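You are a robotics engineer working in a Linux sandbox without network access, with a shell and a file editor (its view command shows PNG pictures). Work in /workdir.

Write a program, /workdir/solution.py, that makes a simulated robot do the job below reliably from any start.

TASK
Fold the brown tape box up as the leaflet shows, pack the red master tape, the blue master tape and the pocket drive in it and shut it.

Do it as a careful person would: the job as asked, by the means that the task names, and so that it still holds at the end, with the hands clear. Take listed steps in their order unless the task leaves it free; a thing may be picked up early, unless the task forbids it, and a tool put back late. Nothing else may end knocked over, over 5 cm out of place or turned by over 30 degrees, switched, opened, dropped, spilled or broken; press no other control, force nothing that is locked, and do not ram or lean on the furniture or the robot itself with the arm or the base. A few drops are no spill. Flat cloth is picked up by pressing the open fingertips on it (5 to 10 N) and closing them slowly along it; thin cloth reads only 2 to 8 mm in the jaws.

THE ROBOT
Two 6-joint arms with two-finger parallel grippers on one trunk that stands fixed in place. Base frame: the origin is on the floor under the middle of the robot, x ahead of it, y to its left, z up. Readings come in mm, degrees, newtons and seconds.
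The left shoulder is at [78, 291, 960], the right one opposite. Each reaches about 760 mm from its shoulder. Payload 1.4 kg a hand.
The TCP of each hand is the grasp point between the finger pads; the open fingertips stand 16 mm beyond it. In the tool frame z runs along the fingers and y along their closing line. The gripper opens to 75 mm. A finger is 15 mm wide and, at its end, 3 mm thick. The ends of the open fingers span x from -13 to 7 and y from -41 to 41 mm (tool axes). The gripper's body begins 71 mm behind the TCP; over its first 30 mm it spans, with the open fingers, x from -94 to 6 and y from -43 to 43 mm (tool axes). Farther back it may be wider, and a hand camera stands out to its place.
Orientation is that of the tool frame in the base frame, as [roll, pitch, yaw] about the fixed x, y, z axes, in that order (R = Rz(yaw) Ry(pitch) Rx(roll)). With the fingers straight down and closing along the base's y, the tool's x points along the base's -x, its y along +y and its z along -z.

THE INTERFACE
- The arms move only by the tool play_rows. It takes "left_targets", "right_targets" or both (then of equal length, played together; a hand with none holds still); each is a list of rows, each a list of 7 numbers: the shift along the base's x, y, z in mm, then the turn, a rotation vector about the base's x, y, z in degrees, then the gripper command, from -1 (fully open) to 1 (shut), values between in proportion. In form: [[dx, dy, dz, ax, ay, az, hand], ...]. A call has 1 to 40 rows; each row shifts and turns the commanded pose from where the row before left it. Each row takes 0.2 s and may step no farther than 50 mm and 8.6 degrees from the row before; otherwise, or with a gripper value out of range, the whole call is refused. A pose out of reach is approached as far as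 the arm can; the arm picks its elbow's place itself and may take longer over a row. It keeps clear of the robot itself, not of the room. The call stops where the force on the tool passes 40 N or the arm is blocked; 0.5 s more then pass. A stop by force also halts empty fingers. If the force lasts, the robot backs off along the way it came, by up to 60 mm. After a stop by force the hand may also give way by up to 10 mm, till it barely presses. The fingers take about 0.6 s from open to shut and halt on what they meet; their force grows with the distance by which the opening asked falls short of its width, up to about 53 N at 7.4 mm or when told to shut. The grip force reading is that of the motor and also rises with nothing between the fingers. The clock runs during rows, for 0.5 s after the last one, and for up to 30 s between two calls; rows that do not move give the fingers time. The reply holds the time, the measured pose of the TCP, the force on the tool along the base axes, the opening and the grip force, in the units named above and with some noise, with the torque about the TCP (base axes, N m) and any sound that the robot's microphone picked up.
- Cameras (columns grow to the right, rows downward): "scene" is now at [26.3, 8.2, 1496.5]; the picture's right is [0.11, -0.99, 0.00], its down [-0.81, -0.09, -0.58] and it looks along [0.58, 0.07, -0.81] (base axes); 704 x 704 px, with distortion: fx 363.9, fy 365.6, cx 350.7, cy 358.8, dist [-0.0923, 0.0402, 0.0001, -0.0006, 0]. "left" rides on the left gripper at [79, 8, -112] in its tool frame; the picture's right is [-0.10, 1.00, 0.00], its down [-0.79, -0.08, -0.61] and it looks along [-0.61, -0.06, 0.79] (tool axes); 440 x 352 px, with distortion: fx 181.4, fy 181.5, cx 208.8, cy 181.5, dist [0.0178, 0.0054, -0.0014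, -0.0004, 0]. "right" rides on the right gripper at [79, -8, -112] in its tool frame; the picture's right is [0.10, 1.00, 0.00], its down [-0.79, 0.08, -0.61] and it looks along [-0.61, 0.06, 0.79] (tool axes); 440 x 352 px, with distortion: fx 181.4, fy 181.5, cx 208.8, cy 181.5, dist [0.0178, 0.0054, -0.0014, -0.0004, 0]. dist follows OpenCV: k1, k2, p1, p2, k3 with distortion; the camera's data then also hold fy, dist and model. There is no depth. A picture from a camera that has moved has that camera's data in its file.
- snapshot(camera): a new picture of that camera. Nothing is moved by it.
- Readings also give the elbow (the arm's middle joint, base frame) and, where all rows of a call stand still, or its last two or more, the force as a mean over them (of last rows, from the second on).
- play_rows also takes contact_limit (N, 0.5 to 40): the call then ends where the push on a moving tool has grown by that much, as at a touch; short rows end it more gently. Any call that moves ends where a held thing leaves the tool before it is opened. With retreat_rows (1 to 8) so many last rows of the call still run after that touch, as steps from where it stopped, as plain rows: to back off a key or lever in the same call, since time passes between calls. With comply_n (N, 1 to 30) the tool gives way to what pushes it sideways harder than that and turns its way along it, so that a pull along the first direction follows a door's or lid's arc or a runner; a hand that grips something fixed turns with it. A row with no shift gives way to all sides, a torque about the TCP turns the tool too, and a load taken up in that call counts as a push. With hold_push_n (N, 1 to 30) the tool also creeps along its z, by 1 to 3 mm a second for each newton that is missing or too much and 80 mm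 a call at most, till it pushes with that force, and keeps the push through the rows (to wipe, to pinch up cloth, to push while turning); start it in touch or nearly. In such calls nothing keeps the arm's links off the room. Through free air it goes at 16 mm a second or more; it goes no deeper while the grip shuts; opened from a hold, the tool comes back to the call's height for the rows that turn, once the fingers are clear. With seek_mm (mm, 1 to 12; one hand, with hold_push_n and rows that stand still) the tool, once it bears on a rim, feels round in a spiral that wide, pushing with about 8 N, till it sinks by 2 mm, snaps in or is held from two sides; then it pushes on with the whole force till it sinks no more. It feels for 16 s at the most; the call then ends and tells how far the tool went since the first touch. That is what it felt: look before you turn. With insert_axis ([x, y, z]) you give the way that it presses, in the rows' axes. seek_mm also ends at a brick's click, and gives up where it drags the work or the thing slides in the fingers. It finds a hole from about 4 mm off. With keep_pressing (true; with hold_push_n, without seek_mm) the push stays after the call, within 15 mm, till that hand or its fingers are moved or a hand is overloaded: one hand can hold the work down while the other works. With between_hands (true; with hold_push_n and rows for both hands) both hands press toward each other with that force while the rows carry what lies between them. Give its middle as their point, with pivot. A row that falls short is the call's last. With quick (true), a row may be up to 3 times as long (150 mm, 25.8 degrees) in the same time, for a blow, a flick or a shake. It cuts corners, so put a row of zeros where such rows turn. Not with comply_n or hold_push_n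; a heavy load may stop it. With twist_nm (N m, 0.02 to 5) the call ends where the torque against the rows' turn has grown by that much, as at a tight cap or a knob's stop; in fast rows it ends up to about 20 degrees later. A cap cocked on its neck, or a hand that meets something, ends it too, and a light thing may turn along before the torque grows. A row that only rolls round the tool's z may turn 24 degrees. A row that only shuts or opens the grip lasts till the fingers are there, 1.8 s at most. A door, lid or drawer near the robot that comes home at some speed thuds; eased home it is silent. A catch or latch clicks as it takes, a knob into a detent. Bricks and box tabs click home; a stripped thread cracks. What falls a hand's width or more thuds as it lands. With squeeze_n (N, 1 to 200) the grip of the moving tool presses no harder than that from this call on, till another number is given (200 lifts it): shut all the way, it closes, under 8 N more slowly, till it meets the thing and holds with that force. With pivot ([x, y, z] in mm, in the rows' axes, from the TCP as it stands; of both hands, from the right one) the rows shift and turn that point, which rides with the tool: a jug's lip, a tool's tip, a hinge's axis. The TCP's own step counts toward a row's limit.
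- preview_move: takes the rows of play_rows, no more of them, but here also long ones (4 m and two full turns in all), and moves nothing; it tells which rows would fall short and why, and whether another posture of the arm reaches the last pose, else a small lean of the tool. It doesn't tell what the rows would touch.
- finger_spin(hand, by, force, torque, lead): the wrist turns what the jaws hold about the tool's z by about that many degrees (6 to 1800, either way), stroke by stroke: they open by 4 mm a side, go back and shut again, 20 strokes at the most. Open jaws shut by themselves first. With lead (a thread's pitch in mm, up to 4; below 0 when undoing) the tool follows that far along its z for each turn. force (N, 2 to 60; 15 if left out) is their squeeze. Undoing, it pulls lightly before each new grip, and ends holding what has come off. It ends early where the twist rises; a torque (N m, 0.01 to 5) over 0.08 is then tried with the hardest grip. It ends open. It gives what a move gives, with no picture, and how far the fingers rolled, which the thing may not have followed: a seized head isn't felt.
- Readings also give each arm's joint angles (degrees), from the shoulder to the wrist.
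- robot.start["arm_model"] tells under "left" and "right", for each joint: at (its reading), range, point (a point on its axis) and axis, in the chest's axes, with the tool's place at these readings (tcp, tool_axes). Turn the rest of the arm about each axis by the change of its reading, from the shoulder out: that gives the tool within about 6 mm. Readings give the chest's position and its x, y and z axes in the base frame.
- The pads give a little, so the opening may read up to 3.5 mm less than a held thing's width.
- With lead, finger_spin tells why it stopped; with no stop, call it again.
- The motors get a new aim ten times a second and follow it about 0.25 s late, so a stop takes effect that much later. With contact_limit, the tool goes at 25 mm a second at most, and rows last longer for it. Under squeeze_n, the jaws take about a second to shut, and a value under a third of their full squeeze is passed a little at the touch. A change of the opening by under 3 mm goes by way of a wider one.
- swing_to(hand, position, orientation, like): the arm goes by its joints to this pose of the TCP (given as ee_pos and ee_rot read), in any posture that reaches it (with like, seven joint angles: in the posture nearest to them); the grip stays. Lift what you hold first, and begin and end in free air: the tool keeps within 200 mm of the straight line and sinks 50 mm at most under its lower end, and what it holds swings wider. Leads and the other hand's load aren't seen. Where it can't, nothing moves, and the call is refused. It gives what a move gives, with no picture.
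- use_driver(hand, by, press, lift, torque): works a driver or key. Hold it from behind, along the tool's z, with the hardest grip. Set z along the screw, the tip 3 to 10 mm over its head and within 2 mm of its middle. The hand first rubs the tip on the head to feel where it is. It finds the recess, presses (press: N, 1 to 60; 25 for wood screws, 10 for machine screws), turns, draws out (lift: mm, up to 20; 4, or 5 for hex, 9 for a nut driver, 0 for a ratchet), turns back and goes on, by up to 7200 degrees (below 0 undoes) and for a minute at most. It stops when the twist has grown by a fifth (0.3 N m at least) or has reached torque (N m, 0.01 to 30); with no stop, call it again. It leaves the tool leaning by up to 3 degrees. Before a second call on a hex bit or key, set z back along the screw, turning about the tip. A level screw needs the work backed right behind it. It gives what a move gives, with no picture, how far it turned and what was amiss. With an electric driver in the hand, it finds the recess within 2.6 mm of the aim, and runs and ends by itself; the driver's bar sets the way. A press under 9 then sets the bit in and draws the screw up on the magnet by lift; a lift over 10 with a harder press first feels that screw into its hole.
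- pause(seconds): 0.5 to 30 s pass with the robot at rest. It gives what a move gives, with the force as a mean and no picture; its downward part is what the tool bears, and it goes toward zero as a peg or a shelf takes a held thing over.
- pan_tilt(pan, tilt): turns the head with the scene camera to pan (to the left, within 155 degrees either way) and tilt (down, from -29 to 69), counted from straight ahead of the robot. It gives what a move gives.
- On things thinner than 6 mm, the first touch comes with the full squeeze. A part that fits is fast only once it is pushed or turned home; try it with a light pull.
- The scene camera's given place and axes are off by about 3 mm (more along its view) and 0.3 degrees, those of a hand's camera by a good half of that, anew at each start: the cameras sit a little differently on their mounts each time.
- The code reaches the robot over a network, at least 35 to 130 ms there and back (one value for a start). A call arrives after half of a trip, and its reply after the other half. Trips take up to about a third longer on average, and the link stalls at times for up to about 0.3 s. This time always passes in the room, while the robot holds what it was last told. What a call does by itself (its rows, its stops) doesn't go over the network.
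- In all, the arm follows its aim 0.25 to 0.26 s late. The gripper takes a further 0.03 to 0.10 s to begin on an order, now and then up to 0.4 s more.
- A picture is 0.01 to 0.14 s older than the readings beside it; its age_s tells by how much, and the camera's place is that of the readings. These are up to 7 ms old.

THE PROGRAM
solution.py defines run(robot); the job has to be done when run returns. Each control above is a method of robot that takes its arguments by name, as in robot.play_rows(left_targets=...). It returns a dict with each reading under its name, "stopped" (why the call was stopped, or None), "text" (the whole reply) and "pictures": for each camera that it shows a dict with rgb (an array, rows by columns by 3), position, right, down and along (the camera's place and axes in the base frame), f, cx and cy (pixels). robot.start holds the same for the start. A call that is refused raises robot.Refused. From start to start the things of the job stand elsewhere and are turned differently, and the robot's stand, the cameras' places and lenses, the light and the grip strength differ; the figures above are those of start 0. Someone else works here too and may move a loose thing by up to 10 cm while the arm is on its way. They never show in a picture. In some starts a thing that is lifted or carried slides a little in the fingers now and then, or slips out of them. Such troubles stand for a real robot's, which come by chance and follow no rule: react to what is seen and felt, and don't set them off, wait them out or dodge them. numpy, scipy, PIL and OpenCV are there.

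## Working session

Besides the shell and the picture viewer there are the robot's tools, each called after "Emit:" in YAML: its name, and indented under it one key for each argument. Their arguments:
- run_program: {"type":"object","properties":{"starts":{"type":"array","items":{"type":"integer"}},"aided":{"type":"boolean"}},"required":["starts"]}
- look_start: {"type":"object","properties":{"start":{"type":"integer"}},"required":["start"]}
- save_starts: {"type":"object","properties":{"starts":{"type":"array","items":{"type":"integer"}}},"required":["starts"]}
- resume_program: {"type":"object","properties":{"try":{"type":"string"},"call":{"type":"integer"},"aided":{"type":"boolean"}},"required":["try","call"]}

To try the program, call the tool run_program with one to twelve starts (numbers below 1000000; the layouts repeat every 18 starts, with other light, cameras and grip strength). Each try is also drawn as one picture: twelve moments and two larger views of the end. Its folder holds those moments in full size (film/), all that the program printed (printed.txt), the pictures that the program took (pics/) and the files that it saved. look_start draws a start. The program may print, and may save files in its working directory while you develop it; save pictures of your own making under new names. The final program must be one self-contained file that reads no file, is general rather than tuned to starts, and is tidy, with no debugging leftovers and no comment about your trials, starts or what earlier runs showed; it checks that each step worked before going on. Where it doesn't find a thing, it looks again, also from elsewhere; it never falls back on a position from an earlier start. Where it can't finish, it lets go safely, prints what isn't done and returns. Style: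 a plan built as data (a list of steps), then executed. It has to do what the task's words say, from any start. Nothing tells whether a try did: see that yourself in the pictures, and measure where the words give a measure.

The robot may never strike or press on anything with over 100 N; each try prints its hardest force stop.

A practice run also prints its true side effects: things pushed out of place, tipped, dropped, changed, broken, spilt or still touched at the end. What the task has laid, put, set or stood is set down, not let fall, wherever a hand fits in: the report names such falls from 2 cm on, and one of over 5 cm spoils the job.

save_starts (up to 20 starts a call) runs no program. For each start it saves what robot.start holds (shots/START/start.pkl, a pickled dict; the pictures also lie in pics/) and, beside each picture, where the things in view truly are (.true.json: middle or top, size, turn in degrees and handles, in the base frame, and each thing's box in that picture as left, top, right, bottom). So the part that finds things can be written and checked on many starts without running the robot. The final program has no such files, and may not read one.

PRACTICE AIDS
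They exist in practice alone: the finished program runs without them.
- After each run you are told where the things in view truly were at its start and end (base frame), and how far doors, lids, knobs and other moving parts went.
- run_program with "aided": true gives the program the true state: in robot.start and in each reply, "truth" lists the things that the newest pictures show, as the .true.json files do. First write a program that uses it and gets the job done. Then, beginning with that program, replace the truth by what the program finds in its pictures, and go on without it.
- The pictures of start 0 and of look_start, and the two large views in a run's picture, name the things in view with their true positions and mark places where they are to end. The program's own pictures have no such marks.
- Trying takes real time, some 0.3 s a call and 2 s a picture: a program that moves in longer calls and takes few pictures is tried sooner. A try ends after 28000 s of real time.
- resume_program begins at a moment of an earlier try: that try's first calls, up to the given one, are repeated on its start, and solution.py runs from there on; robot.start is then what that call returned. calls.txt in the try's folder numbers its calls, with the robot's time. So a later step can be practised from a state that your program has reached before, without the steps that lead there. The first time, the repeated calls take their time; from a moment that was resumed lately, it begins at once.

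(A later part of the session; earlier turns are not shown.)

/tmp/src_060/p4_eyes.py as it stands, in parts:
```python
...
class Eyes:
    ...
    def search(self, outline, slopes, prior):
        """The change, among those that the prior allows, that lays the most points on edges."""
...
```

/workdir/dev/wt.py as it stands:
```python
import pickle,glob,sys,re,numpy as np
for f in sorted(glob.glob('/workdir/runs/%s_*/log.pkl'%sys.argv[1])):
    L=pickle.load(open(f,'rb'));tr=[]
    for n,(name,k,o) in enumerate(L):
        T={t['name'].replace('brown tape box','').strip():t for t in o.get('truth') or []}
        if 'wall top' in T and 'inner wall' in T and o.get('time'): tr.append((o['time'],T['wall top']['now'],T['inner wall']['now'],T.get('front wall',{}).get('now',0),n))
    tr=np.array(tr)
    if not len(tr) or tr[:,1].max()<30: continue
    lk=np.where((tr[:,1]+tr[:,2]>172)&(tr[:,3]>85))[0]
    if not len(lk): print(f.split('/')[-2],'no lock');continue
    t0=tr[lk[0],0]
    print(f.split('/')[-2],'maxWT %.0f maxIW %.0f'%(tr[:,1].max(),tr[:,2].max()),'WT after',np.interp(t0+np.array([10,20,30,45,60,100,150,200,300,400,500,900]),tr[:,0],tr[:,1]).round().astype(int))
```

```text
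truly, at the start (base frame, mm): brown tape box middle [341.0, 257.0, 751.0], turned 13.0 degrees; master tape middle [255.0, -68.0, 758.0], turned -76.0 degrees; brown tape box inside top [340.0, 258.0, 753.0], turned 13.0 degrees; master tape middle [389.0, -7.0, 758.0], turned 40.0 degrees; pocket drive middle [542.0, -41.0, 758.0], turned 97.0 degrees; brown tape box left front ear middle [253.0, 112.0, 751.0], turned to -0.0 degrees (shut 90.0, open 0.0); brown tape box inner wall middle [380.0, 82.0, 751.0], turned to -0.0 degrees (shut 90.0, open 0.0); brown tape box wall top middle [374.0, 109.0, 751.0], turned to -0.0 degrees (shut 90.0, open 0.0); brown tape box left side middle [226.0, 231.0, 751.0], turned to 0.0 degrees (shut 90.0, open 0.0); brown tape box front wall middle [367.0, 137.0, 751.0], turned to -0.0 degrees (shut 90.0, open 0.0); brown tape box back wall middle [314.0, 376.0, 751.0], turned to -0.0 degrees (shut 90.0, open 0.0); brown tape box left back ear middle [200.0, 350.0, 751.0], turned to 0.0 degrees (shut 90.0, open 0.0); brown tape box right side middle [455.0, 282.0, 751.0], turned to 0.0 degrees (shut 90.0, open 0.0); brown tape box right back ear middle [428.0, 401.0, 751.0], turned to 0.0 degrees (shut 90.0, open 0.0); brown tape box right front ear middle [482.0, 163.0, 751.0], turned to -0.0 degrees (shut 90.0, open 0.0); brown tape box lid middle [288.0, 490.0, 751.0], turned to 0.0 degrees (shut 90.0, open 0.0)
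truly, at the end (base frame, mm): brown tape box middle [401.0, -64.0, 751.0], turned -1.0 degrees; master tape middle [438.0, -101.0, 761.0], turned 88.0 degrees; brown tape box inside top [401.0, -63.0, 753.0], turned -1.0 degrees; master tape middle [360.0, -96.0, 761.0], turned 90.0 degrees; pocket drive middle [397.0, -11.0, 761.0], turned -180.0 degrees; brown tape box wall top middle [400.0, -158.0, 803.0], turned to 85.7 degrees (shut 90.0, open 0.0); brown tape box front wall middle [400.0, -161.0, 777.0], turned to 89.5 degrees (shut 90.0, open 0.0); brown tape box inner wall middle [400.0, -154.0, 778.0], turned to 93.4 degrees (shut 90.0, open 0.0); brown tape box lid flap middle [400.0, -150.0, 776.0], turned to 85.6 degrees (shut 90.0, open 0.0); brown tape box right front ear middle [462.0, -159.0, 777.0], turned to 89.6 degrees (shut 90.0, open 0.0); brown tape box left side middle [309.0, -63.0, 777.0], turned to 89.8 degrees (shut 90.0, open 0.0)
truly, parts that move: brown tape box left front ear turns from 90 (shut) to 0 (open) degrees: -0 at the start, -19.1 to 151.8 on the way, 89.6 at the end; brown tape box inner wall turns from 90 (shut) to 0 (open) degrees: -0 at the start, -0 to 110.2 on the way, 93.4 at the end; brown tape box wall top turns from 90 (shut) to 0 (open) degrees: -0 at the start, -0.3 to 98.5 on the way, 85.7 at the end; brown tape box left side turns from 90 (shut) to 0 (open) degrees: 0 at the start, 0 to 144.9 on the way, 89.8 at the end; brown tape box front wall turns from 90 (shut) to 0 (open) degrees: -0 at the start, -2 to 91 on the way, 89.5 at the end; brown tape box back wall turns from 90 (shut) to 0 (open) degrees: -0 at the start, -2 to 90.5 on the way, 87.6 at the end; brown tape box left back ear turns from 90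 (shut) to 0 (open) degrees: 0 at the start, -19.4 to 164.4 on the way, 92.6 at the end; brown tape box right side turns from 90 (shut) to 0 (open) degrees: 0 at the start, 0 to 145.9 on the way, 89.6 at the end
The box is folded, packed and shut.

start 154: the program ran to its end; ended at 1178 s after 615 calls; force stops 2, the hardest at 40 N; side effects: none; picture: runs/061_start154/film.png
truly, at the start (base frame, mm): brown tape box middle [530.0, 78.0, 751.0], turned 27.0 degrees; master tape middle [407.0, -374.0, 758.0], turned -90.0 degrees; brown tape box inside top [529.0, 80.0, 753.0], turned 27.0 degrees; master tape middle [476.0, -271.0, 758.0], turned -92.0 degrees; pocket drive middle [602.0, -180.0, 758.0], turned 155.0 degrees; brown tape box left back ear middle [370.0, 132.0, 751.0], turned to 0.0 degrees (shut 90.0, open 0.0); brown tape box left side middle [426.0, 24.0, 751.0], turned to 0.0 degrees (shut 90.0, open 0.0); brown tape box left lid wing middle [323.0, 244.0, 751.0], turned to 0.0 degrees (shut 90.0, open 0.0); brown tape box back wall middle [473.0, 187.0, 751.0], turned to -0.0 degrees (shut 90.0, open 0.0); brown tape box left front ear middle [482.0, -84.0, 751.0], turned to -0.0 degrees (shut 90.0, open 0.0); brown tape box lid middle [419.0, 291.0, 751.0], turned to 0.0 degrees (shut 90.0, open 0.0); brown tape box front wall middle [586.0, -30.0, 751.0], turned to -0.0 degrees (shut 90.0, open 0.0); brown tape box right back ear middle [577.0, 240.0, 751.0], turned to 0.0 degrees (shut 90.0, open 0.0); brown tape box lid flap middle [367.0, 390.0, 751.0], turned to 0.0 degrees (shut 90.0, open 0.0); brown tape box right side middle [633.0, 132.0, 751.0], turned to 0.0 degrees (shut 90.0, open 0.0); brown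 tape box right lid wing middle [513.0, 343.0, 751.0], turned to 0.0 degrees (shut 90.0, open 0.0)
truly, at the end (base frame, mm): brown tape box middle [401.0, -59.0, 751.0], turned -1.0 degrees; master tape middle [436.0, -92.0, 761.0], turned -89.0 degrees; brown tape box inside top [401.0, -57.0, 753.0], turned -1.0 degrees; master tape middle [360.0, -89.0, 761.0], turned -91.0 degrees; pocket drive middle [395.0, -8.0, 761.0], turned -180.0 degrees; brown tape box wall top middle [400.0, -153.0, 803.0], turned to 84.6 degrees (shut 90.0, open 0.0); brown tape box front wall middle [400.0, -156.0, 777.0], turned to 89.5 degrees (shut 90.0, open 0.0); brown tape box inner wall middle [400.0, -149.0, 778.0], turned to 94.6 degrees (shut 90.0, open 0.0); brown tape box lid flap middle [400.0, -144.0, 775.0], turned to 85.4 degrees (shut 90.0, open 0.0)
truly, parts that move: brown tape box left back ear turns from 90 (shut) to 0 (open) degrees: 0 at the start, -7.7 to 165.3 on the way, 93 at the end; brown tape box left side turns from 90 (shut) to 0 (open) degrees: 0 at the start, 0 to 139.8 on the way, 90 at the end; brown tape box left lid wing turns from 90 (shut) to 0 (open) degrees: 0 at the start, 0 to 155.7 on the way, 89 at the end; brown tape box back wall turns from 90 (shut) to 0 (open) degrees: -0 at the start, -0.9 to 90.5 on the way, 87.6 at the end; brown tape box left front ear turns from 90 (shut) to 0 (open) degrees: -0 at the start, -7.4 to 151.8 on the way, 89.6 at the end; brown tape box lid turns from 90 (shut) to 0 (open) degrees: 0 at the start, -1.2 to 94.4 on the way, 94.4 at the end; brown tape box front wall turns from 90 (shut) to 0 (open) degrees: -0 at the start, -7.9 to 90.8 on the way, 89.5 at the end; brown tape box right back ear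 turns from 90 (shut) to 0 (open) degrees: 0 at the start, -26 to 155 on the way, 88.2 at the end
The box is folded, packed and shut.

start 155: the program ran to its end; ended at 1339 s after 708 calls; force stops 2, the hardest at 40 N; side effects: none; picture: runs/061_start155/film.png
truly, at the start (base frame, mm): brown tape box middle [345.0, 273.0, 751.0], turned -25.0 degrees; master tape middle [404.0, -179.0, 758.0], turned 56.0 degrees; brown tape box inside top [346.0, 274.0, 753.0], turned -25.0 degrees; master tape middle [376.0, -44.0, 758.0], turned -145.0 degrees; pocket drive middle [517.0, -44.0, 758.0], turned 165.0 degrees; brown tape box front wall middle [293.0, 162.0, 751.0], turned to -0.0 degrees (shut 90.0, open 0.0); brown tape box wall top middle [280.0, 136.0, 751.0], turned to 0.0 degrees (shut 90.0, open 0.0); brown tape box inner wall middle [268.0, 110.0, 751.0], turned to 0.0 degrees (shut 90.0, open 0.0); brown tape box left front ear middle [187.0, 212.0, 751.0], turned to -0.0 degrees (shut 90.0, open 0.0); brown tape box right front ear middle [398.0, 112.0, 751.0], turned to -0.0 degrees (shut 90.0, open 0.0); brown tape box left side middle [239.0, 323.0, 751.0], turned to 0.0 degrees (shut 90.0, open 0.0); brown tape box right side middle [451.0, 223.0, 751.0], turned to 0.0 degrees (shut 90.0, open 0.0); brown tape box back wall middle [397.0, 383.0, 751.0], turned to -0.0 degrees (shut 90.0, open 0.0); brown tape box left back ear middle [291.0, 433.0, 751.0], turned to 0.0 degrees (shut 90.0, open 0.0); brown tape box right back ear middle [503.0, 333.0, 751.0], turned to 0.0 degrees (shut 90.0, open 0.0); brown tape box lid middle [447.0, 489.0, 751.0], turned to 0.0 degrees (shut 90.0, open 0.0)
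truly, at the end (base frame, mm): brown tape box middle [405.0, -62.0, 751.0], turned 0.0 degrees; master tape middle [441.0, -94.0, 761.0], turned 89.0 degrees; brown tape box inside top [405.0, -61.0, 753.0], turned 0.0 degrees; master tape middle [364.0, -93.0, 761.0], turned -90.0 degrees; pocket drive middle [398.0, -12.0, 761.0], turned -178.0 degrees; brown tape box wall top middle [405.0, -156.0, 802.0], turned to 91.6 degrees (shut 90.0, open 0.0); brown tape box front wall middle [405.0, -159.0, 777.0], turned to 89.5 degrees (shut 90.0, open 0.0); brown tape box inner wall middle [405.0, -152.0, 777.0], turned to 87.6 degrees (shut 90.0, open 0.0); brown tape box lid flap middle [405.0, -148.0, 775.0], turned to 85.4 degrees (shut 90.0, open 0.0); brown tape box right front ear middle [467.0, -156.0, 777.0], turned to 89.6 degrees (shut 90.0, open 0.0)
truly, parts that move: brown tape box front wall turns from 90 (shut) to 0 (open) degrees: -0 at the start, -3.8 to 91.4 on the way, 89.5 at the end; brown tape box wall top turns from 90 (shut) to 0 (open) degrees: 0 at the start, -0.2 to 97.7 on the way, 91.6 at the end; brown tape box inner wall turns from 90 (shut) to 0 (open) degrees: 0 at the start, 0 to 109.8 on the way, 87.6 at the end; brown tape box left front ear turns from 90 (shut) to 0 (open) degrees: -0 at the start, -27.9 to 152 on the way, 89.6 at the end; brown tape box right front ear turns from 90 (shut) to 0 (open) degrees: -0 at the start, -3 to 151.8 on the way, 89.6 at the end; brown tape box left side turns from 90 (shut) to 0 (open) degrees: 0 at the start, 0 to 146.9 on the way, 90.9 at the end; brown tape box right side turns from 90 (shut) to 0 (open) degrees: 0 at the start, 0 to 137 on the way, 89.6 at the end; brown tape box back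 wall turns from 90 (shut) to 0 (open) degrees: -0 at the start, -1.6 to 90.5 on the way, 87.6 at the end
The box is folded, packed and shut.
```

```bash
cd /workdir && grep -n "=====" runs/061_start147/log.txt | cut -c1-80; sed -n '/roll and lock/,/far wing/p' runs/061_start147/log.txt | cut -c1-200; sed -n '/press the front wall home/,$p' runs/061_start147/log.txt | cut -c1-220
```

```text
1:#0 ===== find the box t=0 box(503,188,0)8/0 
3:#16 ===== put the things aside t=25 
11:#45 ===== fold up the far side t=77 
19:#114 ===== fold up the near side t=216 box(409,144,0)0/0 fS=84 fFE=-6 fBE=-6
26:#174 ===== fold in the ears t=324 nS=86 nFE=-11 nBE=-11
38:#225 ===== roll and lock the front wall t=461 
67:#293 ===== fold up the far wing t=589 box(397,135,0)3/0 
79:#404 ===== fold up the near wing t=790 fW=92
85:#473 ===== fold up the flap t=914 nW=88
89:#509 ===== pack the red tape t=983 fl=68
97:#536 ===== pack the blue tape t=1031 
103:#555 ===== pack the pocket drive t=1064 
109:#574 ===== press the front wall home t=1097 
111:#579 ===== shut the lid t=1108 
#225 ===== roll and lock the front wall t=461 
#233   moved box(400,125,0)0/0 
#240 lifted l want [-64 -96  58] is [-62 -94  57] F [-2  2 -1] w2 box(400,123,21)0/9 nFE=90 
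#241 under r want [ -10 -188   12] is [ -10 -191    9] F [ 0 -1  0] w0 box(392,130,21)3/10 nFE=87 FW=0 
#245 look l    0.56 0.69 s4 n207 d[-1.6  1.1  1.5] 
#247 square l want [-35  45   1] is [-42  52   2] F [-2  0 26] w57 box(393,134,0)3/0 nS=92 FW=6 WT=3 IW=2 
#249 f[0. 0.] r want [ -10 -100   79] is [ -9 -91  90] F [-1 -3  0] w62 box(394,134,0)3/0 nFE=90 FW=90 WT=6 IW=5 fFE=90 
#250 f[ 0. -3.] r want [ -10 -100   79] is [-10 -93  81] F [ 0 -2  3] w62  
#251   hinge error 8
#251 d95 r29 m170 o0 r want [ -10 -106   79] is [ -9 -96  82] F [-1 -3  3] w62 WT=8 
#252 d109 r28 m170 o-1 r want [-10 -90  78] is [-10 -90  80] F [-1 -6  1] w62 WT=16 IW=12 
#253 d121 r26 m170 o-1 r want [-10 -84  76] is [ -9 -84  77] F [-3 -7  5] w62 WT=28 fFE=92 
#254 d136 r25 m170 o-1 r want [-10 -79  74] is [ -9 -80  73] F [-1 -5  4] w61 nFE=96 WT=42 fFE=94 
#255 d154 r24 m170 o-0 r want [-10 -75  69] is [ -9 -75  67] F [ 1 -3  4] w59 nFE=98 WT=56 fFE=96 
#256 d165 r23 m170 o0 r want [-10 -71  62] is [ -9 -73  62] F [-1 -4  6] w57 WT=64 IW=13 
#257 d174 r24 m170 o2 r want [-10 -66  58] is [ -9 -72  59] F [-1 -5  7] w54 nFE=97 WT=67 IW=17 
#258 d181 r25 m170 o4 r want [-10 -63  54] is [ -9 -70  56] F [-1 -6  8] w54 box(394,135,0)3/0 WT=69 IW=24 
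#259 d193 r44 m170 o5 r want [-10 -61  51] is [-10 -51  47] F [3 0 4] w53 nFE=90 WT=72 IW=35 fS=87 fFE=94 
#260 f[0. 0.] r want [-10 -99  38] is [  -9 -103   30] F [-1 -2  4] w43 WT=74 IW=48 fFE=92 
#261 f[0. 1.] r want [-10 -99  24] is [  -9 -103   19] F [3 0 5] w35 FW=88 WT=78 IW=68 fFE=89 
#262 f[0. 1.] r want [-10 -99  14] is [  -9 -102   18] F [-1 -4  5] w28 IW=77 
#263   (the held thing left the tool;)
#264 f[0. 1.] r want [-10 -99  10] is [  -9 -101   18] F [ 2 -2  4] w21 box(395,135,0)3/0 FW=89 IW=85 fS=88 
#265 f[ 0. -1.] r want [-10 -99  10] is [  -9 -101   15] F [ 1 -2  5] w21 WT=80 fFE=91 
#266 shut r want [-10 -99  10] is [  -8 -100   16] F [ 1 -2  2] w8 WT=68 IW=112 
#270 shut r want [-10 -99  10] is [  -8 -100   14] F [-1 -5  3] w9 WT=76 IW=104 
#274 shut r want [-10 -99  10] is [  -8 -100   13] F [-1 -5  0] w8 WT=80 IW=100 fFE=90 ['heard: click, click']
#276 off r want [-10 -94 118] is [-12 -94 117] F [3 2 1] w26  
#289 top r want [-10 -81  48] is [-10 -84  45] F [ 1  2 17] w0 box(398,135,0)3/0  
#293 ===== fold up the far wing t=589 box(397,135,0)3/0 
#574 ===== press the front wall home t=1097 
#578 top r want [-10 -81  48] is [ -9 -85  45] F [ 0  4 20] w0 WT=78 IW=101 
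#579 ===== shut the lid t=1108 
#587   moved box(404,-56,0)0/0 
#591 clamp r want [  0 -94  32] is [ -2 -93  28] F [0 0 8] w9 box(404,-55,0)1/0 IW=104 
#595 flap up l want [-20 222 208] is [-24 228 207] F [ 2  3 -1] w2 box(403,-53,1)1/0 lid=14 fl=59 
#596 flap off l want [-20 321 147] is [-20 321 148] F [2 0 0] w40 box(405,-52,0)0/0 lid=-1 fl=68 
#597 under l want [-10 300  26] is [-11 297  27] F [-1  1  1] w0 BW=15 
#598 118 l want [-10  28 189] is [-10  24 187] F [-2  2 -1] w0 BW=90 lid=31 
#600 horn r want [  0 -90  54] is [ -2 -88  53] F [-1  1  3] w40 box(405,-57,0)0/0 WT=76 
#601 160 l want [-10 -45 108] is [ -7 -56 181] F [-2  8 17] w0 box(409,-79,20)0/12 nS=90 nW=84 lid=40 
#604 swept r want [  0 -90  54] is [  -5 -102   38] F [ 0  0 -1] w40 box(410,-82,27)0/16 nS=88 nW=77 
#607 f[0. 0.] l want [-10 -50  96] is [ -6 -80 182] F [-4  9 22] w0 box(410,-84,31)0/19  
#608 f[ 0. -8.] l want [-10 -50  96] is [ -7 -79 173] F [-2  7 29] w0 box(411,-84,31)0/18  
#609   (the arm was blocked (hand on s)
#609 f[ 0. -8.] l want [-10 -50  96] is [ -6 -81 190] F [0 2 2] w0 box(411,-85,32)0/19  
#610   (the arm was blocked (hand on s)
#610 f[ 0. -8.] l want [-10 -53  83] is [ -8 -83 189] F [-3  4 -1] w0 box(409,-98,25)1/15  
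#611   (the arm was blocked (hand on s)
#611 f[ 0. -8.] l want [-10 -53  83] is [ -9 -73 182] F [-1  5  2] w0 box(407,-104,13)1/8 nW=75 
#612   (the arm was blocked (hand on s)
#612 f[ 0. -8.] l want [-10 -53  83] is [ -8 -60 172] F [-2  4  2] w0 box(409,-114,0)0/0  
#613   (the force on the tool passed i)
#616 TROUBLE a move was stopped: stopped in row 5 (left hand): the force on the tool passed its limit at 42 N (the readings are from after the stop); the commanded box(409,-125,0)0/0 lid=38 fl=43 fW=85
#621 look s  overview  0.58 0.76 s16 n487 d[-2.8  2.1  0.2] nW:86/75
#629 Traceback  action, arguments)
  File "solution.py", line 2011, in attempt
    action(job, *arguments)
    ~~~~~~^^^^^^^^^^^^^^^^^
  File "solution.py", line 1895, in shut_lid
    bring_box(job, station, lambda: eyes.angle("lid") > 30 and np.all(np.abs(eyes.pose - station) < (35, 35, 12)))
    ~~~~~~~~~^^^^^^^^^^^^^^^^^^^^^^^^^^^^^^^^^^^^^^^^^^^^^^^^^^^^^^^^^^^^^^^^^^^^^^^^^^^^^^^^^^^^^^^^^^^^^^^^^^^^^
  File "solution.py", line 1168, in bring_box
    job.overview()
    ~~~~~~~~~~~~^^
  File "solution.py", line 1056, in overview
    view = self.see("scene", self.eyes.locate, doubts)
  File "solution.py", line 1042, in see
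    found = find(view, guesses or self.guesses)
  File "solution.py", line 996, in locate
    score += ways[int(round(atan2d(plane[1], plane[0]) / 15)) % 24][i:i + rows, j:j + columns]
ValueError: operands could not be broadcast together with shapes (151,151) (148,151) (151,151) 

#629 END box(403,-64,0)0/0 WT=74 lid=19 fl=54
#629 wall 1171 sim 1212.5
```

```bash
cd /workdir && grep -h -E "TROUBLE|FAILED|Traceback|HOOK|stopped|anchor" runs/061_start*/log.txt /dev/null -H | sed 's/runs.061_//; s/.log.txt//' | cut -c1-200; python3 dev/wt.py '061' | cut -c1-200
```

```text
start135:#75   stopped stopped in row 3 (left hand): the force on the too box(358,140,0)-12/0 fS=12
start144:#122   stopped stopped in row 4 (left hand): the force on the too box(384,147,0)-21/0 
start145:#13 look r FAILED   0.96 0.76 s1 n104 d[6.  2.  0.5] 
start145:#13 look r FAILED   0.96 0.76 s1 n104 d[6.  2.  0.5] 
start145:#40 TROUBLE a move was stopped: stopped in row 13 (right hand): the held thing left the tool; the commanded pose is now the measured one 
start145:#182   stopped stopped in row 7 (left hand): the force on the too box(382,130,0)22/0 nS=23
start145:#659 TROUBLE a move was stopped: stopped in row 3 (left hand): the force on the tool passed its limit at 40 N (the readings are from after the stop); the commanded box(396,-57,0)0/0 BW=88 lid
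start146:#527 look r FAILED   0.36 0.39 s23 n254 d[-6.5  3.5 -0.1] 
start146:#527 look r FAILED   0.52 0.43 s4 n253 d[-6.5  3.5 -0.1] 
start147:#616 TROUBLE a move was stopped: stopped in row 5 (left hand): the force on the tool passed its limit at 42 N (the readings are from after the stop); the commanded box(409,-125,0)0/0 lid=38 f
start147:#629 Traceback  action, arguments)
start148:#309   stopped stopped in row 16 (left hand): the force on the to box(410,29,1)11/0 fW=36
start149:#153   stopped stopped in row 9 (left hand): the force on the too box(392,145,0)-21/0 
start151:#133   stopped stopped in row 7 (left hand): the force on the too box(413,131,0)23/0 nS=24
start151:#323   stopped stopped in row 9 (left hand): the force on the too box(394,23,1)6/0 WT=82 fW=13
start152:#13 look r FAILED   0.96 0.75 s1 n102 d[-1.9  3.6 -0.3] 
start152:#13 look r FAILED   0.96 0.75 s1 n102 d[-1.9  3.6 -0.3] 
start152:#114   stopped stopped in row 7 (left hand): the force on the too box(378,187,0)13/0 fS=2
start152:#243   stopped stopped in row 8 (left hand): the force on the too box(392,128,0)21/0 nS=27
start152:#638 look r FAILED   0.42 0.36 s6 n216 d[-2.   3.8 -0.1] 
start152:#638 look r FAILED   0.56 0.53 s14 n247 d[-2.   3.8 -0.1] 
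start154:#145   stopped stopped in row 4 (left hand): the force on the too box(425,119,0)22/0 
start154:#156   stopped stopped in row 3 (left hand): the force on the too box(426,120,0)23/0 
start155:#94   stopped stopped in row 8 (left hand): the force on the too box(362,175,0)-24/0 fS=17
start155:#484   stopped stopped in row 2 (left hand): the force on the too box(455,9,0)13/0 
061_start135 maxWT 96 maxIW 110 WT after [79 79 79 80 84 84 84 84 82 82 81 85]
061_start144 maxWT 97 maxIW 110 WT after [82 82 82 86 86 85 85 85 84 83 83 88]
061_start145 maxWT 98 maxIW 109 WT after [82 82 82 88 88 87 87 87 87 86 85 89]
061_start146 maxWT 98 maxIW 110 WT after [81 81 81 88 88 88 88 87 87 87 89 89]
061_start147 maxWT 80 maxIW 112 WT after [78 79 79 79 79 78 78 78 76 75 74 74]
061_start148 maxWT 99 maxIW 109 WT after [83 83 83 84 84 84 84 83 83 82 82 85]
061_start149 maxWT 98 maxIW 108 WT after [81 81 81 86 86 86 86 86 85 85 93 91]
061_start150 maxWT 98 maxIW 109 WT after [81 81 81 86 86 86 86 86 86 86 85 89]
061_start151 maxWT 97 maxIW 110 WT after [80 80 80 82 82 82 82 82 81 80 80 88]
061_start152 maxWT 98 maxIW 110 WT after [81 81 81 87 87 86 86 86 85 84 84 86]
061_start154 maxWT 96 maxIW 109 WT after [79 79 79 81 83 82 82 82 82 79 79 85]
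061_start155 maxWT 98 maxIW 110 WT after [81 81 81 88 88 88 88 88 87 87 85 92]
```

```bash
cd /workdir && for s in 135 144 154 151; do echo $s; sed -n '/hinge error/,/ off r/p' runs/061_start$s/log.txt | cut -c1-150; done; sed -n '/shut the lid/,$p' runs/061_start145/log.txt | cut -c1-200; cat dev/full.py
```

```text
135
#281   hinge error 5
#281 d95 r25 m170 o0 r want [ -10 -103   79] is [ -9 -97  77] F [ 0 -3  2] w62  
#282 d111 r26 m170 o0 r want [-10 -92  78] is [ -9 -90  78] F [-4 -7  0] w62 WT=16 fFE=95 nFE=101 IW=11 
#283 d123 r25 m170 o0 r want [-10 -84  76] is [ -9 -85  76] F [-5 -7  2] w62 WT=27 fFE=96 nFE=104 
#284 d137 r25 m170 o0 r want [-10 -80  73] is [ -9 -80  72] F [ 3 -6  4] w60 WT=39 
#285 d155 r24 m170 o0 r want [-10 -75  69] is [ -9 -76  66] F [ 3 -4  4] w58 WT=55 
#286 d169 r23 m170 o1 r want [-10 -71  62] is [ -9 -74  61] F [-1 -5  7] w56 WT=66 fFE=99 
#287 d174 r24 m170 o3 r want [-10 -65  56] is [ -9 -73  59] F [-1 -5  6] w54 fS=85 WT=69 nFE=102 IW=14 
#288 d178 r24 m170 o4 r want [-10 -64  54] is [ -9 -72  57] F [ 4 -6 10] w54 WT=71 IW=17 
#289 d182 r24 m205 o6 r want [-10 -63  52] is [ -9 -71  56] F [-3 -9 10] w54  
#290 d202 r49 m205 o7 r want [-10 -63  51] is [-12 -49  38] F [2 0 3] w53 fS=90 WT=96 fFE=93 nFE=92 IW=14 
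#291   (the held thing left the tool;)
#292 f[0. 0.] r want [-10 -99  38] is [ -12 -107   20] F [-1 -2  2] w44 box(390,127,0)14/0 FW=84 WT=63 fFE=89 nFE=89 IW=71 
#293 f[0. 2.] r want [-10 -99  38] is [ -12 -107   21] F [5 0 3] w44 fS=89 
#294 f[0. 5.] r want [-10 -99  38] is [ -12 -107   21] F [ 3 -1 -1] w44  
#295   (the held thing left the tool;)
#296 f[0. 7.] r want [-10 -99  24] is [ -11 -105   21] F [ 3 -2  0] w35 FW=88 fS=87 WT=68 IW=76 
#297 f[0. 8.] r want [-10 -99  14] is [ -11 -105   21] F [-2 -5  1] w27 WT=72 IW=81 
#298   (the held thing left the tool;)
#299 f[0. 7.] r want [-10 -99  10] is [ -10 -104   21] F [-5 -6  1] w20 FW=90 fS=89 WT=79 fFE=92 IW=85 
#300 f[0. 5.] r want [-10 -99  10] is [ -10 -104   21] F [-5 -6  1] w19 nFE=91 
#301 f[0. 4.] r want [-10 -99  10] is [ -10 -104   20] F [ 5 -2  3] w19  
#302 shut r want [-10 -99  10] is [ -10 -103   20] F [ 2 -2  2] w8 box(390,128,0)14/0 WT=70 fFE=90 IW=110 
#306 shut r want [-10 -99  10] is [  -9 -103   18] F [-3 -6  4] w8 box(391,128,0)14/0 WT=78 IW=102 
#310 shut r want [-10 -99  10] is [ -10 -103   16] F [-2 -4  2] w9 WT=80 IW=100 
#312 off r want [-10 -95 118] is [-11 -94 115] F [ 0 -1  0] w26 nFE=90 
144
#331   hinge error 5
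#331 d95 r28 m170 o0 r want [ -10 -104   79] is [ -9 -97  81] F [ 0 -3  4] w63 WT=10 
#332 d109 r29 m170 o-1 r want [-10 -91  78] is [ -9 -90  81] F [-1 -6  2] w62 nFE=106 WT=18 IW=12 fFE=94 
#333 d121 r26 m170 o-1 r want [-10 -85  76] is [ -9 -86  77] F [-1 -6  5] w62 nFE=108 WT=29 
#334 d132 r25 m170 o-1 r want [-10 -81  74] is [ -9 -82  73] F [-1 -5  4] w60 WT=40 fFE=97 
#335 d135 r25 m170 o0 r want [-10 -77  71] is [ -9 -81  73] F [-1 -6  5] w59 nFE=111 WT=42 IW=13 
#336 d140 r25 m205 o0 r want [-10 -76  70] is [ -9 -79  71] F [-1 -8  6] w59 WT=44 
#337 d144 r23 m205 o1 r want [-10 -74  68] is [ -9 -79  69] F [-1 -7  7] w59 nFE=112 WT=47 fFE=99 
#338 d152 r24 m205 o1 r want [-10 -74  67] is [ -9 -76  67] F [ 1 -5  6] w57 WT=55 IW=15 fS=82 
#339 d159 r22 m205 o1 r want [-10 -72  63] is [ -8 -77  64] F [-1 -6  7] w57 nFE=106 WT=60 
#340 d168 r22 m205 o2 r want [-10 -71  61] is [ -9 -75  61] F [-2 -6  8] w56 nFE=97 WT=64 IW=20 fS=85 
#341 d176 r24 m205 o3 r want [-10 -66  58] is [ -8 -72  58] F [ 0 -5  8] w54 nFE=90 WT=67 IW=26 
#342 d194 r41 m205 o5 r want [-10 -64  53] is [-10 -55  46] F [1 0 3] w54 WT=70 IW=38 fFE=94 fS=87 
#343 f[0. 0.] r want [-10 -99  38] is [ -11 -104   28] F [-2 -2  4] w44 FW=89 WT=74 IW=52 fFE=92 
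#344 f[0. 1.] r want [-10 -99  38] is [ -11 -104   28] F [-3 -3  4] w44  
#345 f[0. 2.] r want [-10 -99  38] is [ -11 -104   29] F [-1 -2  3] w44  
#346 f[0. 3.] r want [-10 -99  24] is [ -11 -103   24] F [ 0 -2  4] w35 WT=86 IW=54 fS=89 
#347 f[0. 3.] r want [-10 -99  14] is [ -11 -104   23] F [-1 -4  4] w26 WT=96 IW=57 fFE=90 
#348 f[0. 2.] r want [-10 -99  14] is [ -10 -104   20] F [ 3 -2  4] w27  
#349 f[0. 1.] r want [-10 -99  10] is [ -10 -101   20] F [ 1 -4  6] w22 WT=91 IW=69 
#350 f[ 0. -1.] r want [-10 -99  10] is [ -10 -101   19] F [-2 -6  7] w22  
#351 f[ 0. -2.] r want [-10 -99  10] is [ -10 -101   19] F [-3 -6  8] w22  
#352 shut r want [-10 -99  10] is [  -9 -102   21] F [ 2 -2  4] w9 box(385,135,0)6/0 WT=70 IW=110 
#356 shut r want [-10 -99  10] is [  -9 -101   19] F [-2 -4  4] w8 WT=82 IW=98 
#358 off r want [-10 -94 118] is [-10 -95 117] F [4 3 1] w26  
154
#280   hinge error 5
#280 d95 r19 m170 o0 r want [ -10 -104   79] is [-13 -98  71] F [ 0 -2  1] w62  
#281 d117 r28 m170 o2 r want [-10 -93  78] is [-12 -87  79] F [-4 -9  0] w61 box(388,139,0)5/0 nFE=98 WT=16 IW=10 fFE=97 
#282 d133 r31 m170 o1 r want [-10 -82  75] is [-11 -78  77] F [-3 -5  3] w61 WT=32 
#283 d148 r28 m170 o-1 r want [-10 -76  70] is [-11 -74  71] F [-1 -3  5] w59 WT=47 
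#284 d165 r27 m170 o-1 r want [-10 -72  64] is [-11 -71  63] F [-1 -2  6] w57 nFE=95 WT=63 fFE=95 
#285 d174 r26 m170 o-0 r want [-10 -67  58] is [-11 -70  59] F [-2 -2  7] w55 nFE=90 WT=69 IW=15 
#286 d181 r27 m170 o2 r want [-10 -62  54] is [-11 -69  56] F [-1 -4  7] w54 WT=71 IW=21 
#287 d190 r40 m170 o4 r want [-10 -60  51] is [-11 -55  49] F [-1 -3  4] w53 WT=73 IW=32 
#288 f[0. 0.] r want [-10 -99  38] is [-11 -99  30] F [-1 -2  4] w44 WT=75 IW=48 fFE=92 
#289 f[0. 1.] r want [-10 -99  24] is [ -11 -100   18] F [-2 -3  4] w35 FW=88 fS=89 WT=88 IW=56 fFE=90 
#290 f[0. 1.] r want [-10 -99  14] is [-11 -99  15] F [-1 -3  4] w26 WT=96 IW=60 
#291 f[0. 1.] r want [-10 -99  10] is [-12 -97  16] F [-2 -4  3] w21 FW=90 WT=85 IW=78 
#292 shut r want [-10 -99  10] is [-11 -97  17] F [3 0 2] w8 box(388,140,0)5/0 WT=71 IW=109 
#296 shut r want [-10 -99  10] is [-11 -97  14] F [-3 -4  1] w8 WT=79 IW=102 
#300 shut r want [-10 -99  10] is [-10 -97  13] F [-2 -4  0] w9  
#302 off r want [-10 -94 118] is [-12 -96 115] F [4 2 1] w26 IW=100 
151
#247   hinge error 10
#247 d95 r26 m170 o0 r want [ -10 -107   79] is [-11 -96  78] F [ 0 -1  1] w62 FW=88 
#248 d117 r27 m170 o0 r want [-10 -90  78] is [-12 -86  78] F [-3 -6  0] w62 IW=9 WT=13 FW=91 fFE=91 
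#249 d130 r25 m170 o-0 r want [-10 -81  75] is [-12 -81  74] F [-4 -7  3] w62 IW=11 WT=24 
#250 d142 r25 m170 o0 r want [-10 -76  71] is [-11 -77  71] F [-2 -6  4] w59 WT=36 
#251 d158 r24 m170 o0 r want [-10 -73  67] is [-11 -73  65] F [-1 -4  5] w57 nFE=94 WT=51 fFE=94 
#252 d172 r24 m170 o1 r want [-10 -69  61] is [-11 -71  60] F [-2 -4  6] w56 WT=64 fFE=96 
#253 d176 r26 m170 o3 r want [-10 -62  55] is [-11 -69  58] F [-1 -6  8] w54 IW=14 WT=68 
#254 d182 r25 m205 o4 r want [-10 -61  53] is [-11 -69  55] F [-2 -6  9] w54 IW=19 WT=70 
#255 d189 r39 m205 o6 r want [-10 -61  51] is [-11 -55  50] F [-1 -2  6] w52 nFE=90 IW=30 
#256 f[0. 0.] r want [-10 -99  38] is [-11 -96  29] F [ 0 -2  4] w44 IW=46 WT=73 fS=87 fFE=93 
#257 f[0. 1.] r want [-10 -99  24] is [-11 -97  16] F [-4 -2  2] w37 IW=49 WT=93 fS=90 fFE=91 
#258 f[0. 2.] r want [-10 -99  14] is [-11 -95  11] F [-3 -3  2] w28 IW=58 WT=97 FW=89 fFE=90 
#259 f[0. 2.] r want [-10 -99  10] is [-11 -94  12] F [-2 -5  0] w22 IW=71 WT=91 
#260 shut r want [-10 -99  10] is [-11 -94  14] F [ 1 -1  1] w8 box(386,136,0)5/0 IW=110 WT=70 
#264 shut r want [-10 -99  10] is [-10 -94  12] F [-3 -3 -1] w9 IW=100 WT=80 ['heard: click, click']
#266 off r want [-10 -94 118] is [-11 -94 117] F [-3 -2 -1] w26  
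#620 ===== shut the lid t=1174 box(395,14,0)0/0 
#623 look r    0.89 0.84 s2 n287 d[ 3.9 -1.3 -0.3] IW:98/88
#628   moved box(394,-59,0)0/0 
#632 clamp r want [  0 -94  32] is [ -2 -95  28] F [-2  0  5] w9 box(394,-58,0)0/0 IW=90 
#636 flap up l want [-20 222 207] is [-22 227 206] F [2 0 0] w2 box(393,-57,1)1/0 lid=13 fl=58 
#637 flap off l want [-20 318 147] is [-19 320 147] F [-2  0 -1] w40 box(395,-56,0)0/0 lid=-1 fl=69 
#638 under l want [-10 300  26] is [-11 300  27] F [1 1 0] w0  
#639 118 l want [-10  28 189] is [-11  29 189] F [-3  3  0] w0 box(395,-56,1)0/0 lid=28 
#641 horn r want [  0 -90  54] is [  0 -91  53] F [-1  1  3] w40 box(395,-58,0)0/0 WT=89 
#642 160 l want [-10 -45 108] is [-10 -45 106] F [-1  2  1] w0 lid=71 
#645 swept r want [  0 -90  54] is [ -1 -93  52] F [0 1 2] w40 box(395,-60,0)0/0 BW=86 lid=75 fl=87 
#648 f[0. 0.] l want [-10 -50  96] is [-10 -44 102] F [-1  3  6] w0 box(395,-62,0)0/0 fl=89 
#649 f[ 0. -2.] l want [-10 -50  96] is [ -9 -43  79] F [-2  2  2] w0 lid=84 fl=98 
#650 f[0. 2.] l want [-10 -50  96] is [-12 -46  79] F [-1  1  0] w0  
#651 f[0. 7.] l want [-10 -53  83] is [-10 -56  80] F [ 1 -1  0] w0  
#652 f[0. 7.] l want [-10 -55  72] is [ -9 -57  76] F [0 0 3] w0 lid=86 
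#652 tucked r want [  0 -90  54] is [  0 -94  52] F [-1  0  2] w40  
#655 out r want [   0 -132   96] is [   1 -131   98] F [ 0  0 -1] w40 box(395,-63,0)0/0 fl=91 
#656   (the force on the tool passed i)
#659 TROUBLE a move was stopped: stopped in row 3 (left hand): the force on the tool passed its limit at 40 N (the readings are from after the stop); the commanded box(396,-57,0)0/0 BW=88 lid=94 fl=85
#664 look s  overview  0.30 0.42 s2 n560 d[ 3.9  1.7 -0. ] fl:62/85
#664 END 
#664 wall 1197 sim 1255.2
import pickle,glob,sys,types
for f in sorted(glob.glob('/workdir/src/p[0-9]*.py')): exec(compile(open(f).read(),f,'exec'))
np.set_printoptions(suppress=True,precision=1,linewidth=220)
def views(r,s): return sum([pickle.load(open(f,'rb')) for f in sorted(glob.glob('/workdir/runs/%03d_start%d/views*.pkl'%(r,s)))],[])
def mkjob(state=None,edge=250):
    st=pickle.load(open('/workdir/shots/0/start.pkl','rb'));j=Job(types.SimpleNamespace(start=st));j.desk_edge=edge
    if state is not None: j.eyes.state[:]=state
    return j
def say(*a): pass
class FakeRig(Rig):
    def __init__(s): s.errors={};s.carrying=None
    def laden(s,h): return False
def mkview(d):
    rig=FakeRig();rig.reading={**{h+'_joint angles':np.insert(d['joints'][h],2,0) for h in HANDS},**{h+'_grip_width':d['openings'][h] for h in HANDS}}
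    v=View(d['cam'],d['pic'],rig);v.laden=d['laden'];return v
def truepose(d): c,y=d['truth'][''];return vec(*c[:2],y)
def flatish(d): return d['truth'][''][0][2]<754
def trueangles(d): return np.array([d['truth'].get(n,0) for n in CREASES],float)
def reference(V,rounds=2):
    E=Eyes(FakeRig());vs=[(d,mkview(d)) for d in V if 'found' in d and flatish(d)];P0=E.covariance.copy()
    for r in range(rounds):
        E.covariance=P0*(1 if r==0 else .3);ok=0
        for d,v in vs:
            if r==0 and not ok: E.state[17:]=vs[4][0]['state'][17:]
            for i,(a,s) in enumerate(zip(truepose(d),(.6,.6,.35))): E.expect(i,a,s)
            for n,a in zip(CREASES,trueangles(d)): E.folded(n,a,.7)
            ok+=E.fit(v)
    return E,ok,len(vs)
def relerr(d,ref,hand,state=None):
    state=d['state'] if state is None else state;q=d['joints'][hand]
    f=lambda s,p:(lambda t,R:on_table(p).local(t+R@TIP))(*true_pose(hand,q,s[ARM[hand]]))
    return f(state,state[:3])-f(ref,truepose(d))
def sheet(ims,n=4,f='/workdir/pics/a.png'):
    ims=list(ims)+[ims[0]*0]*(-len(ims)%n);cv2.imwrite(f,np.vstack([np.hstack(ims[i:i+n]) for i in range(0,len(ims),n)])[:,:,::-1])
def show(v,k=1.4,g=.7): return cv2.resize(((v.rgb/255.)**g*255).astype('uint8'),None,fx=k,fy=k,interpolation=cv2.INTER_CUBIC)
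def crop(v,im,k): 
    if v.camera!='scene': return im[::-1,::-1].copy()
    h,w=round(352*k),round(440*k);return im[int(230*k):int(230*k)+h,int(60*k):int(60*k)+w].copy()
def draw(E,v,k=1.2,angles=None):
    im=show(v,k);o=E.outline(v,angles)
    for u,s,i in zip(o.at,o.support(),o.inner): cv2.circle(im,tuple(((u+.5)*k-.5).round().astype(int)),1,((0,255,0),(0,120,255))[int(i)] if s>.5 else (255,0,0),-1)
    return crop(v,im,k)
def attruth(d,ref):
    E=Eyes(FakeRig());E.state[:]=ref;E.state[:3]=truepose(d);E.state[ANGLES]=trueangles(d);return E
def getref(r,s):
    import os;f='/workdir/runs/%03d_start%d/ref.pkl'%(r,s)
    if not os.path.exists(f): pickle.dump(reference([d for d in views(r,s) if 'found' in d][:70])[0].state,open(f,'wb'))
    return pickle.load(open(f,'rb'))
```

```bash
cd /workdir && cat dev/wt.py; cat > dev/wings.py <<'EOF'
import pickle,glob,re,sys
N={'right lid wing':'fW','left lid wing':'nW','right side':'fS','left side':'nS','lid':'lid','back wall':'BW','left back ear':'nBE','right back ear':'fBE'}
for d in sorted(glob.glob('/workdir/runs/%s_start*'%sys.argv[1])):
    try: txt=open(d+'/log.txt').read();L=pickle.load(open(d+'/log.pkl','rb'))
    except Exception: continue
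    m=re.search(r'#(\d+) 118 l',txt);m2=re.search(r'#(\d+) 160 l.*is \[(.*?)\] F \[(.*?)\]',txt);m3=re.search(r'#(\d+) ===== fold up the flap',txt)
    if not(m and m2 and m3): continue
    def at(n):
        T={}
        for c in L[:n+1]:
            for t in c[2].get('truth') or []:
                k=N.get(t['name'].replace('brown tape box','').strip())
                if k and 'now' in t: T[k]=round(t['now'],1)
        return T
    a,b=at(int(m3[1])),at(int(m[1]))
    print(d[14:],'after fold',a.get('fW'),a.get('nW'),'| at 118',{k:b.get(k) for k in('fW','nW','fS','nS')},'160:',m2[2],m2[3])
EOF
python3 dev/wings.py '0[456]?' | tail -70
```

```text
import pickle,glob,sys,re,numpy as np
for f in sorted(glob.glob('/workdir/runs/%s_*/log.pkl'%sys.argv[1])):
    L=pickle.load(open(f,'rb'));tr=[]
    for n,(name,k,o) in enumerate(L):
        T={t['name'].replace('brown tape box','').strip():t for t in o.get('truth') or []}
        if 'wall top' in T and 'inner wall' in T and o.get('time'): tr.append((o['time'],T['wall top']['now'],T['inner wall']['now'],T.get('front wall',{}).get('now',0),n))
    tr=np.array(tr)
    if not len(tr) or tr[:,1].max()<30: continue
    lk=np.where((tr[:,1]+tr[:,2]>172)&(tr[:,3]>85))[0]
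    if not len(lk): print(f.split('/')[-2],'no lock');continue
    t0=tr[lk[0],0]
    print(f.split('/')[-2],'maxWT %.0f maxIW %.0f'%(tr[:,1].max(),tr[:,2].max()),'WT after',np.interp(t0+np.array([10,20,30,45,60,100,150,200,300,400,500,900]),tr[:,0],tr[:,1]).round().astype(int))
053_start63 after fold 89.7 90.2 | at 118 {'fW': 89.7, 'nW': 90.1, 'fS': 88.8, 'nS': 90.0} 160: -10 -44 105 0 1 2
053_start71 after fold 87.7 89.5 | at 118 {'fW': 87.7, 'nW': 89.4, 'fS': 88.8, 'nS': 90.5} 160: -12 -47 106 1 1 2
056_start73 after fold 89.5 90.3 | at 118 {'fW': 89.5, 'nW': 90.2, 'fS': 88.8, 'nS': 90.1} 160:  -9 -48 105 1 0 2
056_start77 after fold 87.5 86.8 | at 118 {'fW': 87.5, 'nW': 86.6, 'fS': 89.4, 'nS': 90.1} 160: -11 -48 106 -2  1  1
056_start78 after fold 87.3 90.7 | at 118 {'fW': 87.2, 'nW': 90.6, 'fS': 88.8, 'nS': 89.4} 160: -11 -45 106 0 1 1
056_start80 after fold 90.9 87.4 | at 118 {'fW': 90.8, 'nW': 87.3, 'fS': 88.8, 'nS': 90.9} 160: -10 -46 106 1 1 3
056_start82 after fold 89.5 89.5 | at 118 {'fW': 89.4, 'nW': 89.4, 'fS': 89.7, 'nS': 90.1} 160: -10 -46 103 1 1 1
057_start101 after fold 89.5 90.3 | at 118 {'fW': 89.4, 'nW': 90.2, 'fS': 89.0, 'nS': 90.0} 160: -10 -45 104 -2  2  1
057_start102 after fold 89.9 88.9 | at 118 {'fW': 89.9, 'nW': 88.8, 'fS': 88.9, 'nS': 90.6} 160: -12 -44 107 -1  3  2
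057_start105 after fold 90.3 90.0 | at 118 {'fW': 65.0, 'nW': 89.9, 'fS': 60.2, 'nS': 91.0} 160: -11 -46 108 0 1 1
057_start107 after fold 92.8 89.6 | at 118 {'fW': 92.7, 'nW': 89.5, 'fS': 89.1, 'nS': 90.4} 160:  -9 -43 107 0 1 1
057_start90 after fold 91.0 90.4 | at 118 {'fW': 90.9, 'nW': 90.2, 'fS': 88.8, 'nS': 90.2} 160: -10 -45 107 -1  0  2
057_start92 after fold 90.3 87.6 | at 118 {'fW': 90.2, 'nW': 87.5, 'fS': 88.8, 'nS': 90.5} 160:  -9 -45 107 0 1 2
057_start94 after fold 86.3 91.4 | at 118 {'fW': 86.2, 'nW': 91.3, 'fS': 88.8, 'nS': 90.5} 160: -10 -47 104 1 0 1
057_start99 after fold 89.2 90.2 | at 118 {'fW': 89.1, 'nW': 90.0, 'fS': 89.3, 'nS': 89.2} 160: -11 -44 105 0 2 2
059_start108 after fold 90.4 87.5 | at 118 {'fW': 90.4, 'nW': 87.4, 'fS': 88.8, 'nS': 90.0} 160: -12 -45 103 0 1 0
059_start111 after fold 91.6 89.4 | at 118 {'fW': 91.5, 'nW': 89.3, 'fS': 88.5, 'nS': 90.3} 160: -10 -45 106 0 1 1
059_start115 after fold 88.8 89.5 | at 118 {'fW': 88.7, 'nW': 89.4, 'fS': 88.6, 'nS': 90.6} 160: -11 -45 106 0 1 2
059_start116 after fold 88.9 88.7 | at 118 {'fW': 88.8, 'nW': 88.6, 'fS': 88.8, 'nS': 90.3} 160: -12 -46 106 -1  2  1
059_start118 after fold 89.8 90.5 | at 118 {'fW': 89.8, 'nW': 90.4, 'fS': 88.8, 'nS': 91.1} 160: -12 -47 106 0 1 1
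059_start121 after fold 88.5 89.8 | at 118 {'fW': 88.4, 'nW': 89.7, 'fS': 88.6, 'nS': 88.6} 160: -12 -47 107 -2  2  1
059_start122 after fold 89.2 88.4 | at 118 {'fW': 89.2, 'nW': 88.3, 'fS': 88.8, 'nS': 90.1} 160: -12 -44 106 1 1 2
059_start123 after fold 84.1 91.8 | at 118 {'fW': 84.0, 'nW': 91.7, 'fS': 88.8, 'nS': 89.7} 160: -11 -47 106 -1  1  2
059_start125 after fold 89.5 85.9 | at 118 {'fW': 89.5, 'nW': 85.8, 'fS': 89.3, 'nS': 90.0} 160: -11 -42 106 0 1 1
061_start135 after fold 91.5 89.6 | at 118 {'fW': 91.5, 'nW': 89.5, 'fS': 89.7, 'nS': 90.2} 160: -12 -46 106 0 0 1
061_start144 after fold 90.0 88.2 | at 118 {'fW': 89.9, 'nW': 88.1, 'fS': 89.2, 'nS': 90.6} 160:  -9 -44 106 -1  2  2
061_start145 after fold 87.1 89.7 | at 118 {'fW': 87.0, 'nW': 89.6, 'fS': 89.2, 'nS': 90.1} 160: -10 -45 106 -1  2  1
061_start146 after fold 90.3 89.0 | at 118 {'fW': 90.2, 'nW': 88.9, 'fS': 89.2, 'nS': 89.6} 160: -11 -44 107 1 0 2
061_start147 after fold 91.7 87.7 | at 118 {'fW': 91.6, 'nW': 87.6, 'fS': 88.6, 'nS': 91.2} 160:  -7 -56 181 -2  8 17
061_start148 after fold 89.8 91.3 | at 118 {'fW': 89.7, 'nW': 91.2, 'fS': 88.9, 'nS': 90.3} 160:  -9 -46 106 0 2 2
061_start149 after fold 90.1 89.1 | at 118 {'fW': 90.0, 'nW': 89.0, 'fS': 89.5, 'nS': 90.7} 160: -12 -42 106 -1  2  2
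061_start150 after fold 87.7 88.5 | at 118 {'fW': 87.6, 'nW': 88.4, 'fS': 89.2, 'nS': 90.1} 160: -11 -43 105 -1  2  1
061_start151 after fold 87.7 89.6 | at 118 {'fW': 87.7, 'nW': 89.5, 'fS': 89.2, 'nS': 91.1} 160:  -9 -46 104 -1  2  0
061_start152 after fold 88.4 90.1 | at 118 {'fW': 88.4, 'nW': 90.0, 'fS': 89.0, 'nS': 89.9} 160: -13 -45 104 -1  2  0
061_start154 after fold 88.2 89.5 | at 118 {'fW': 88.1, 'nW': 89.3, 'fS': 89.0, 'nS': 90.1} 160: -11 -47 107 -1  0  2
061_start155 after fold 90.3 88.7 | at 118 {'fW': 90.2, 'nW': 88.6, 'fS': 89.6, 'nS': 90.9} 160: -10 -45 106 -1  1  1
```

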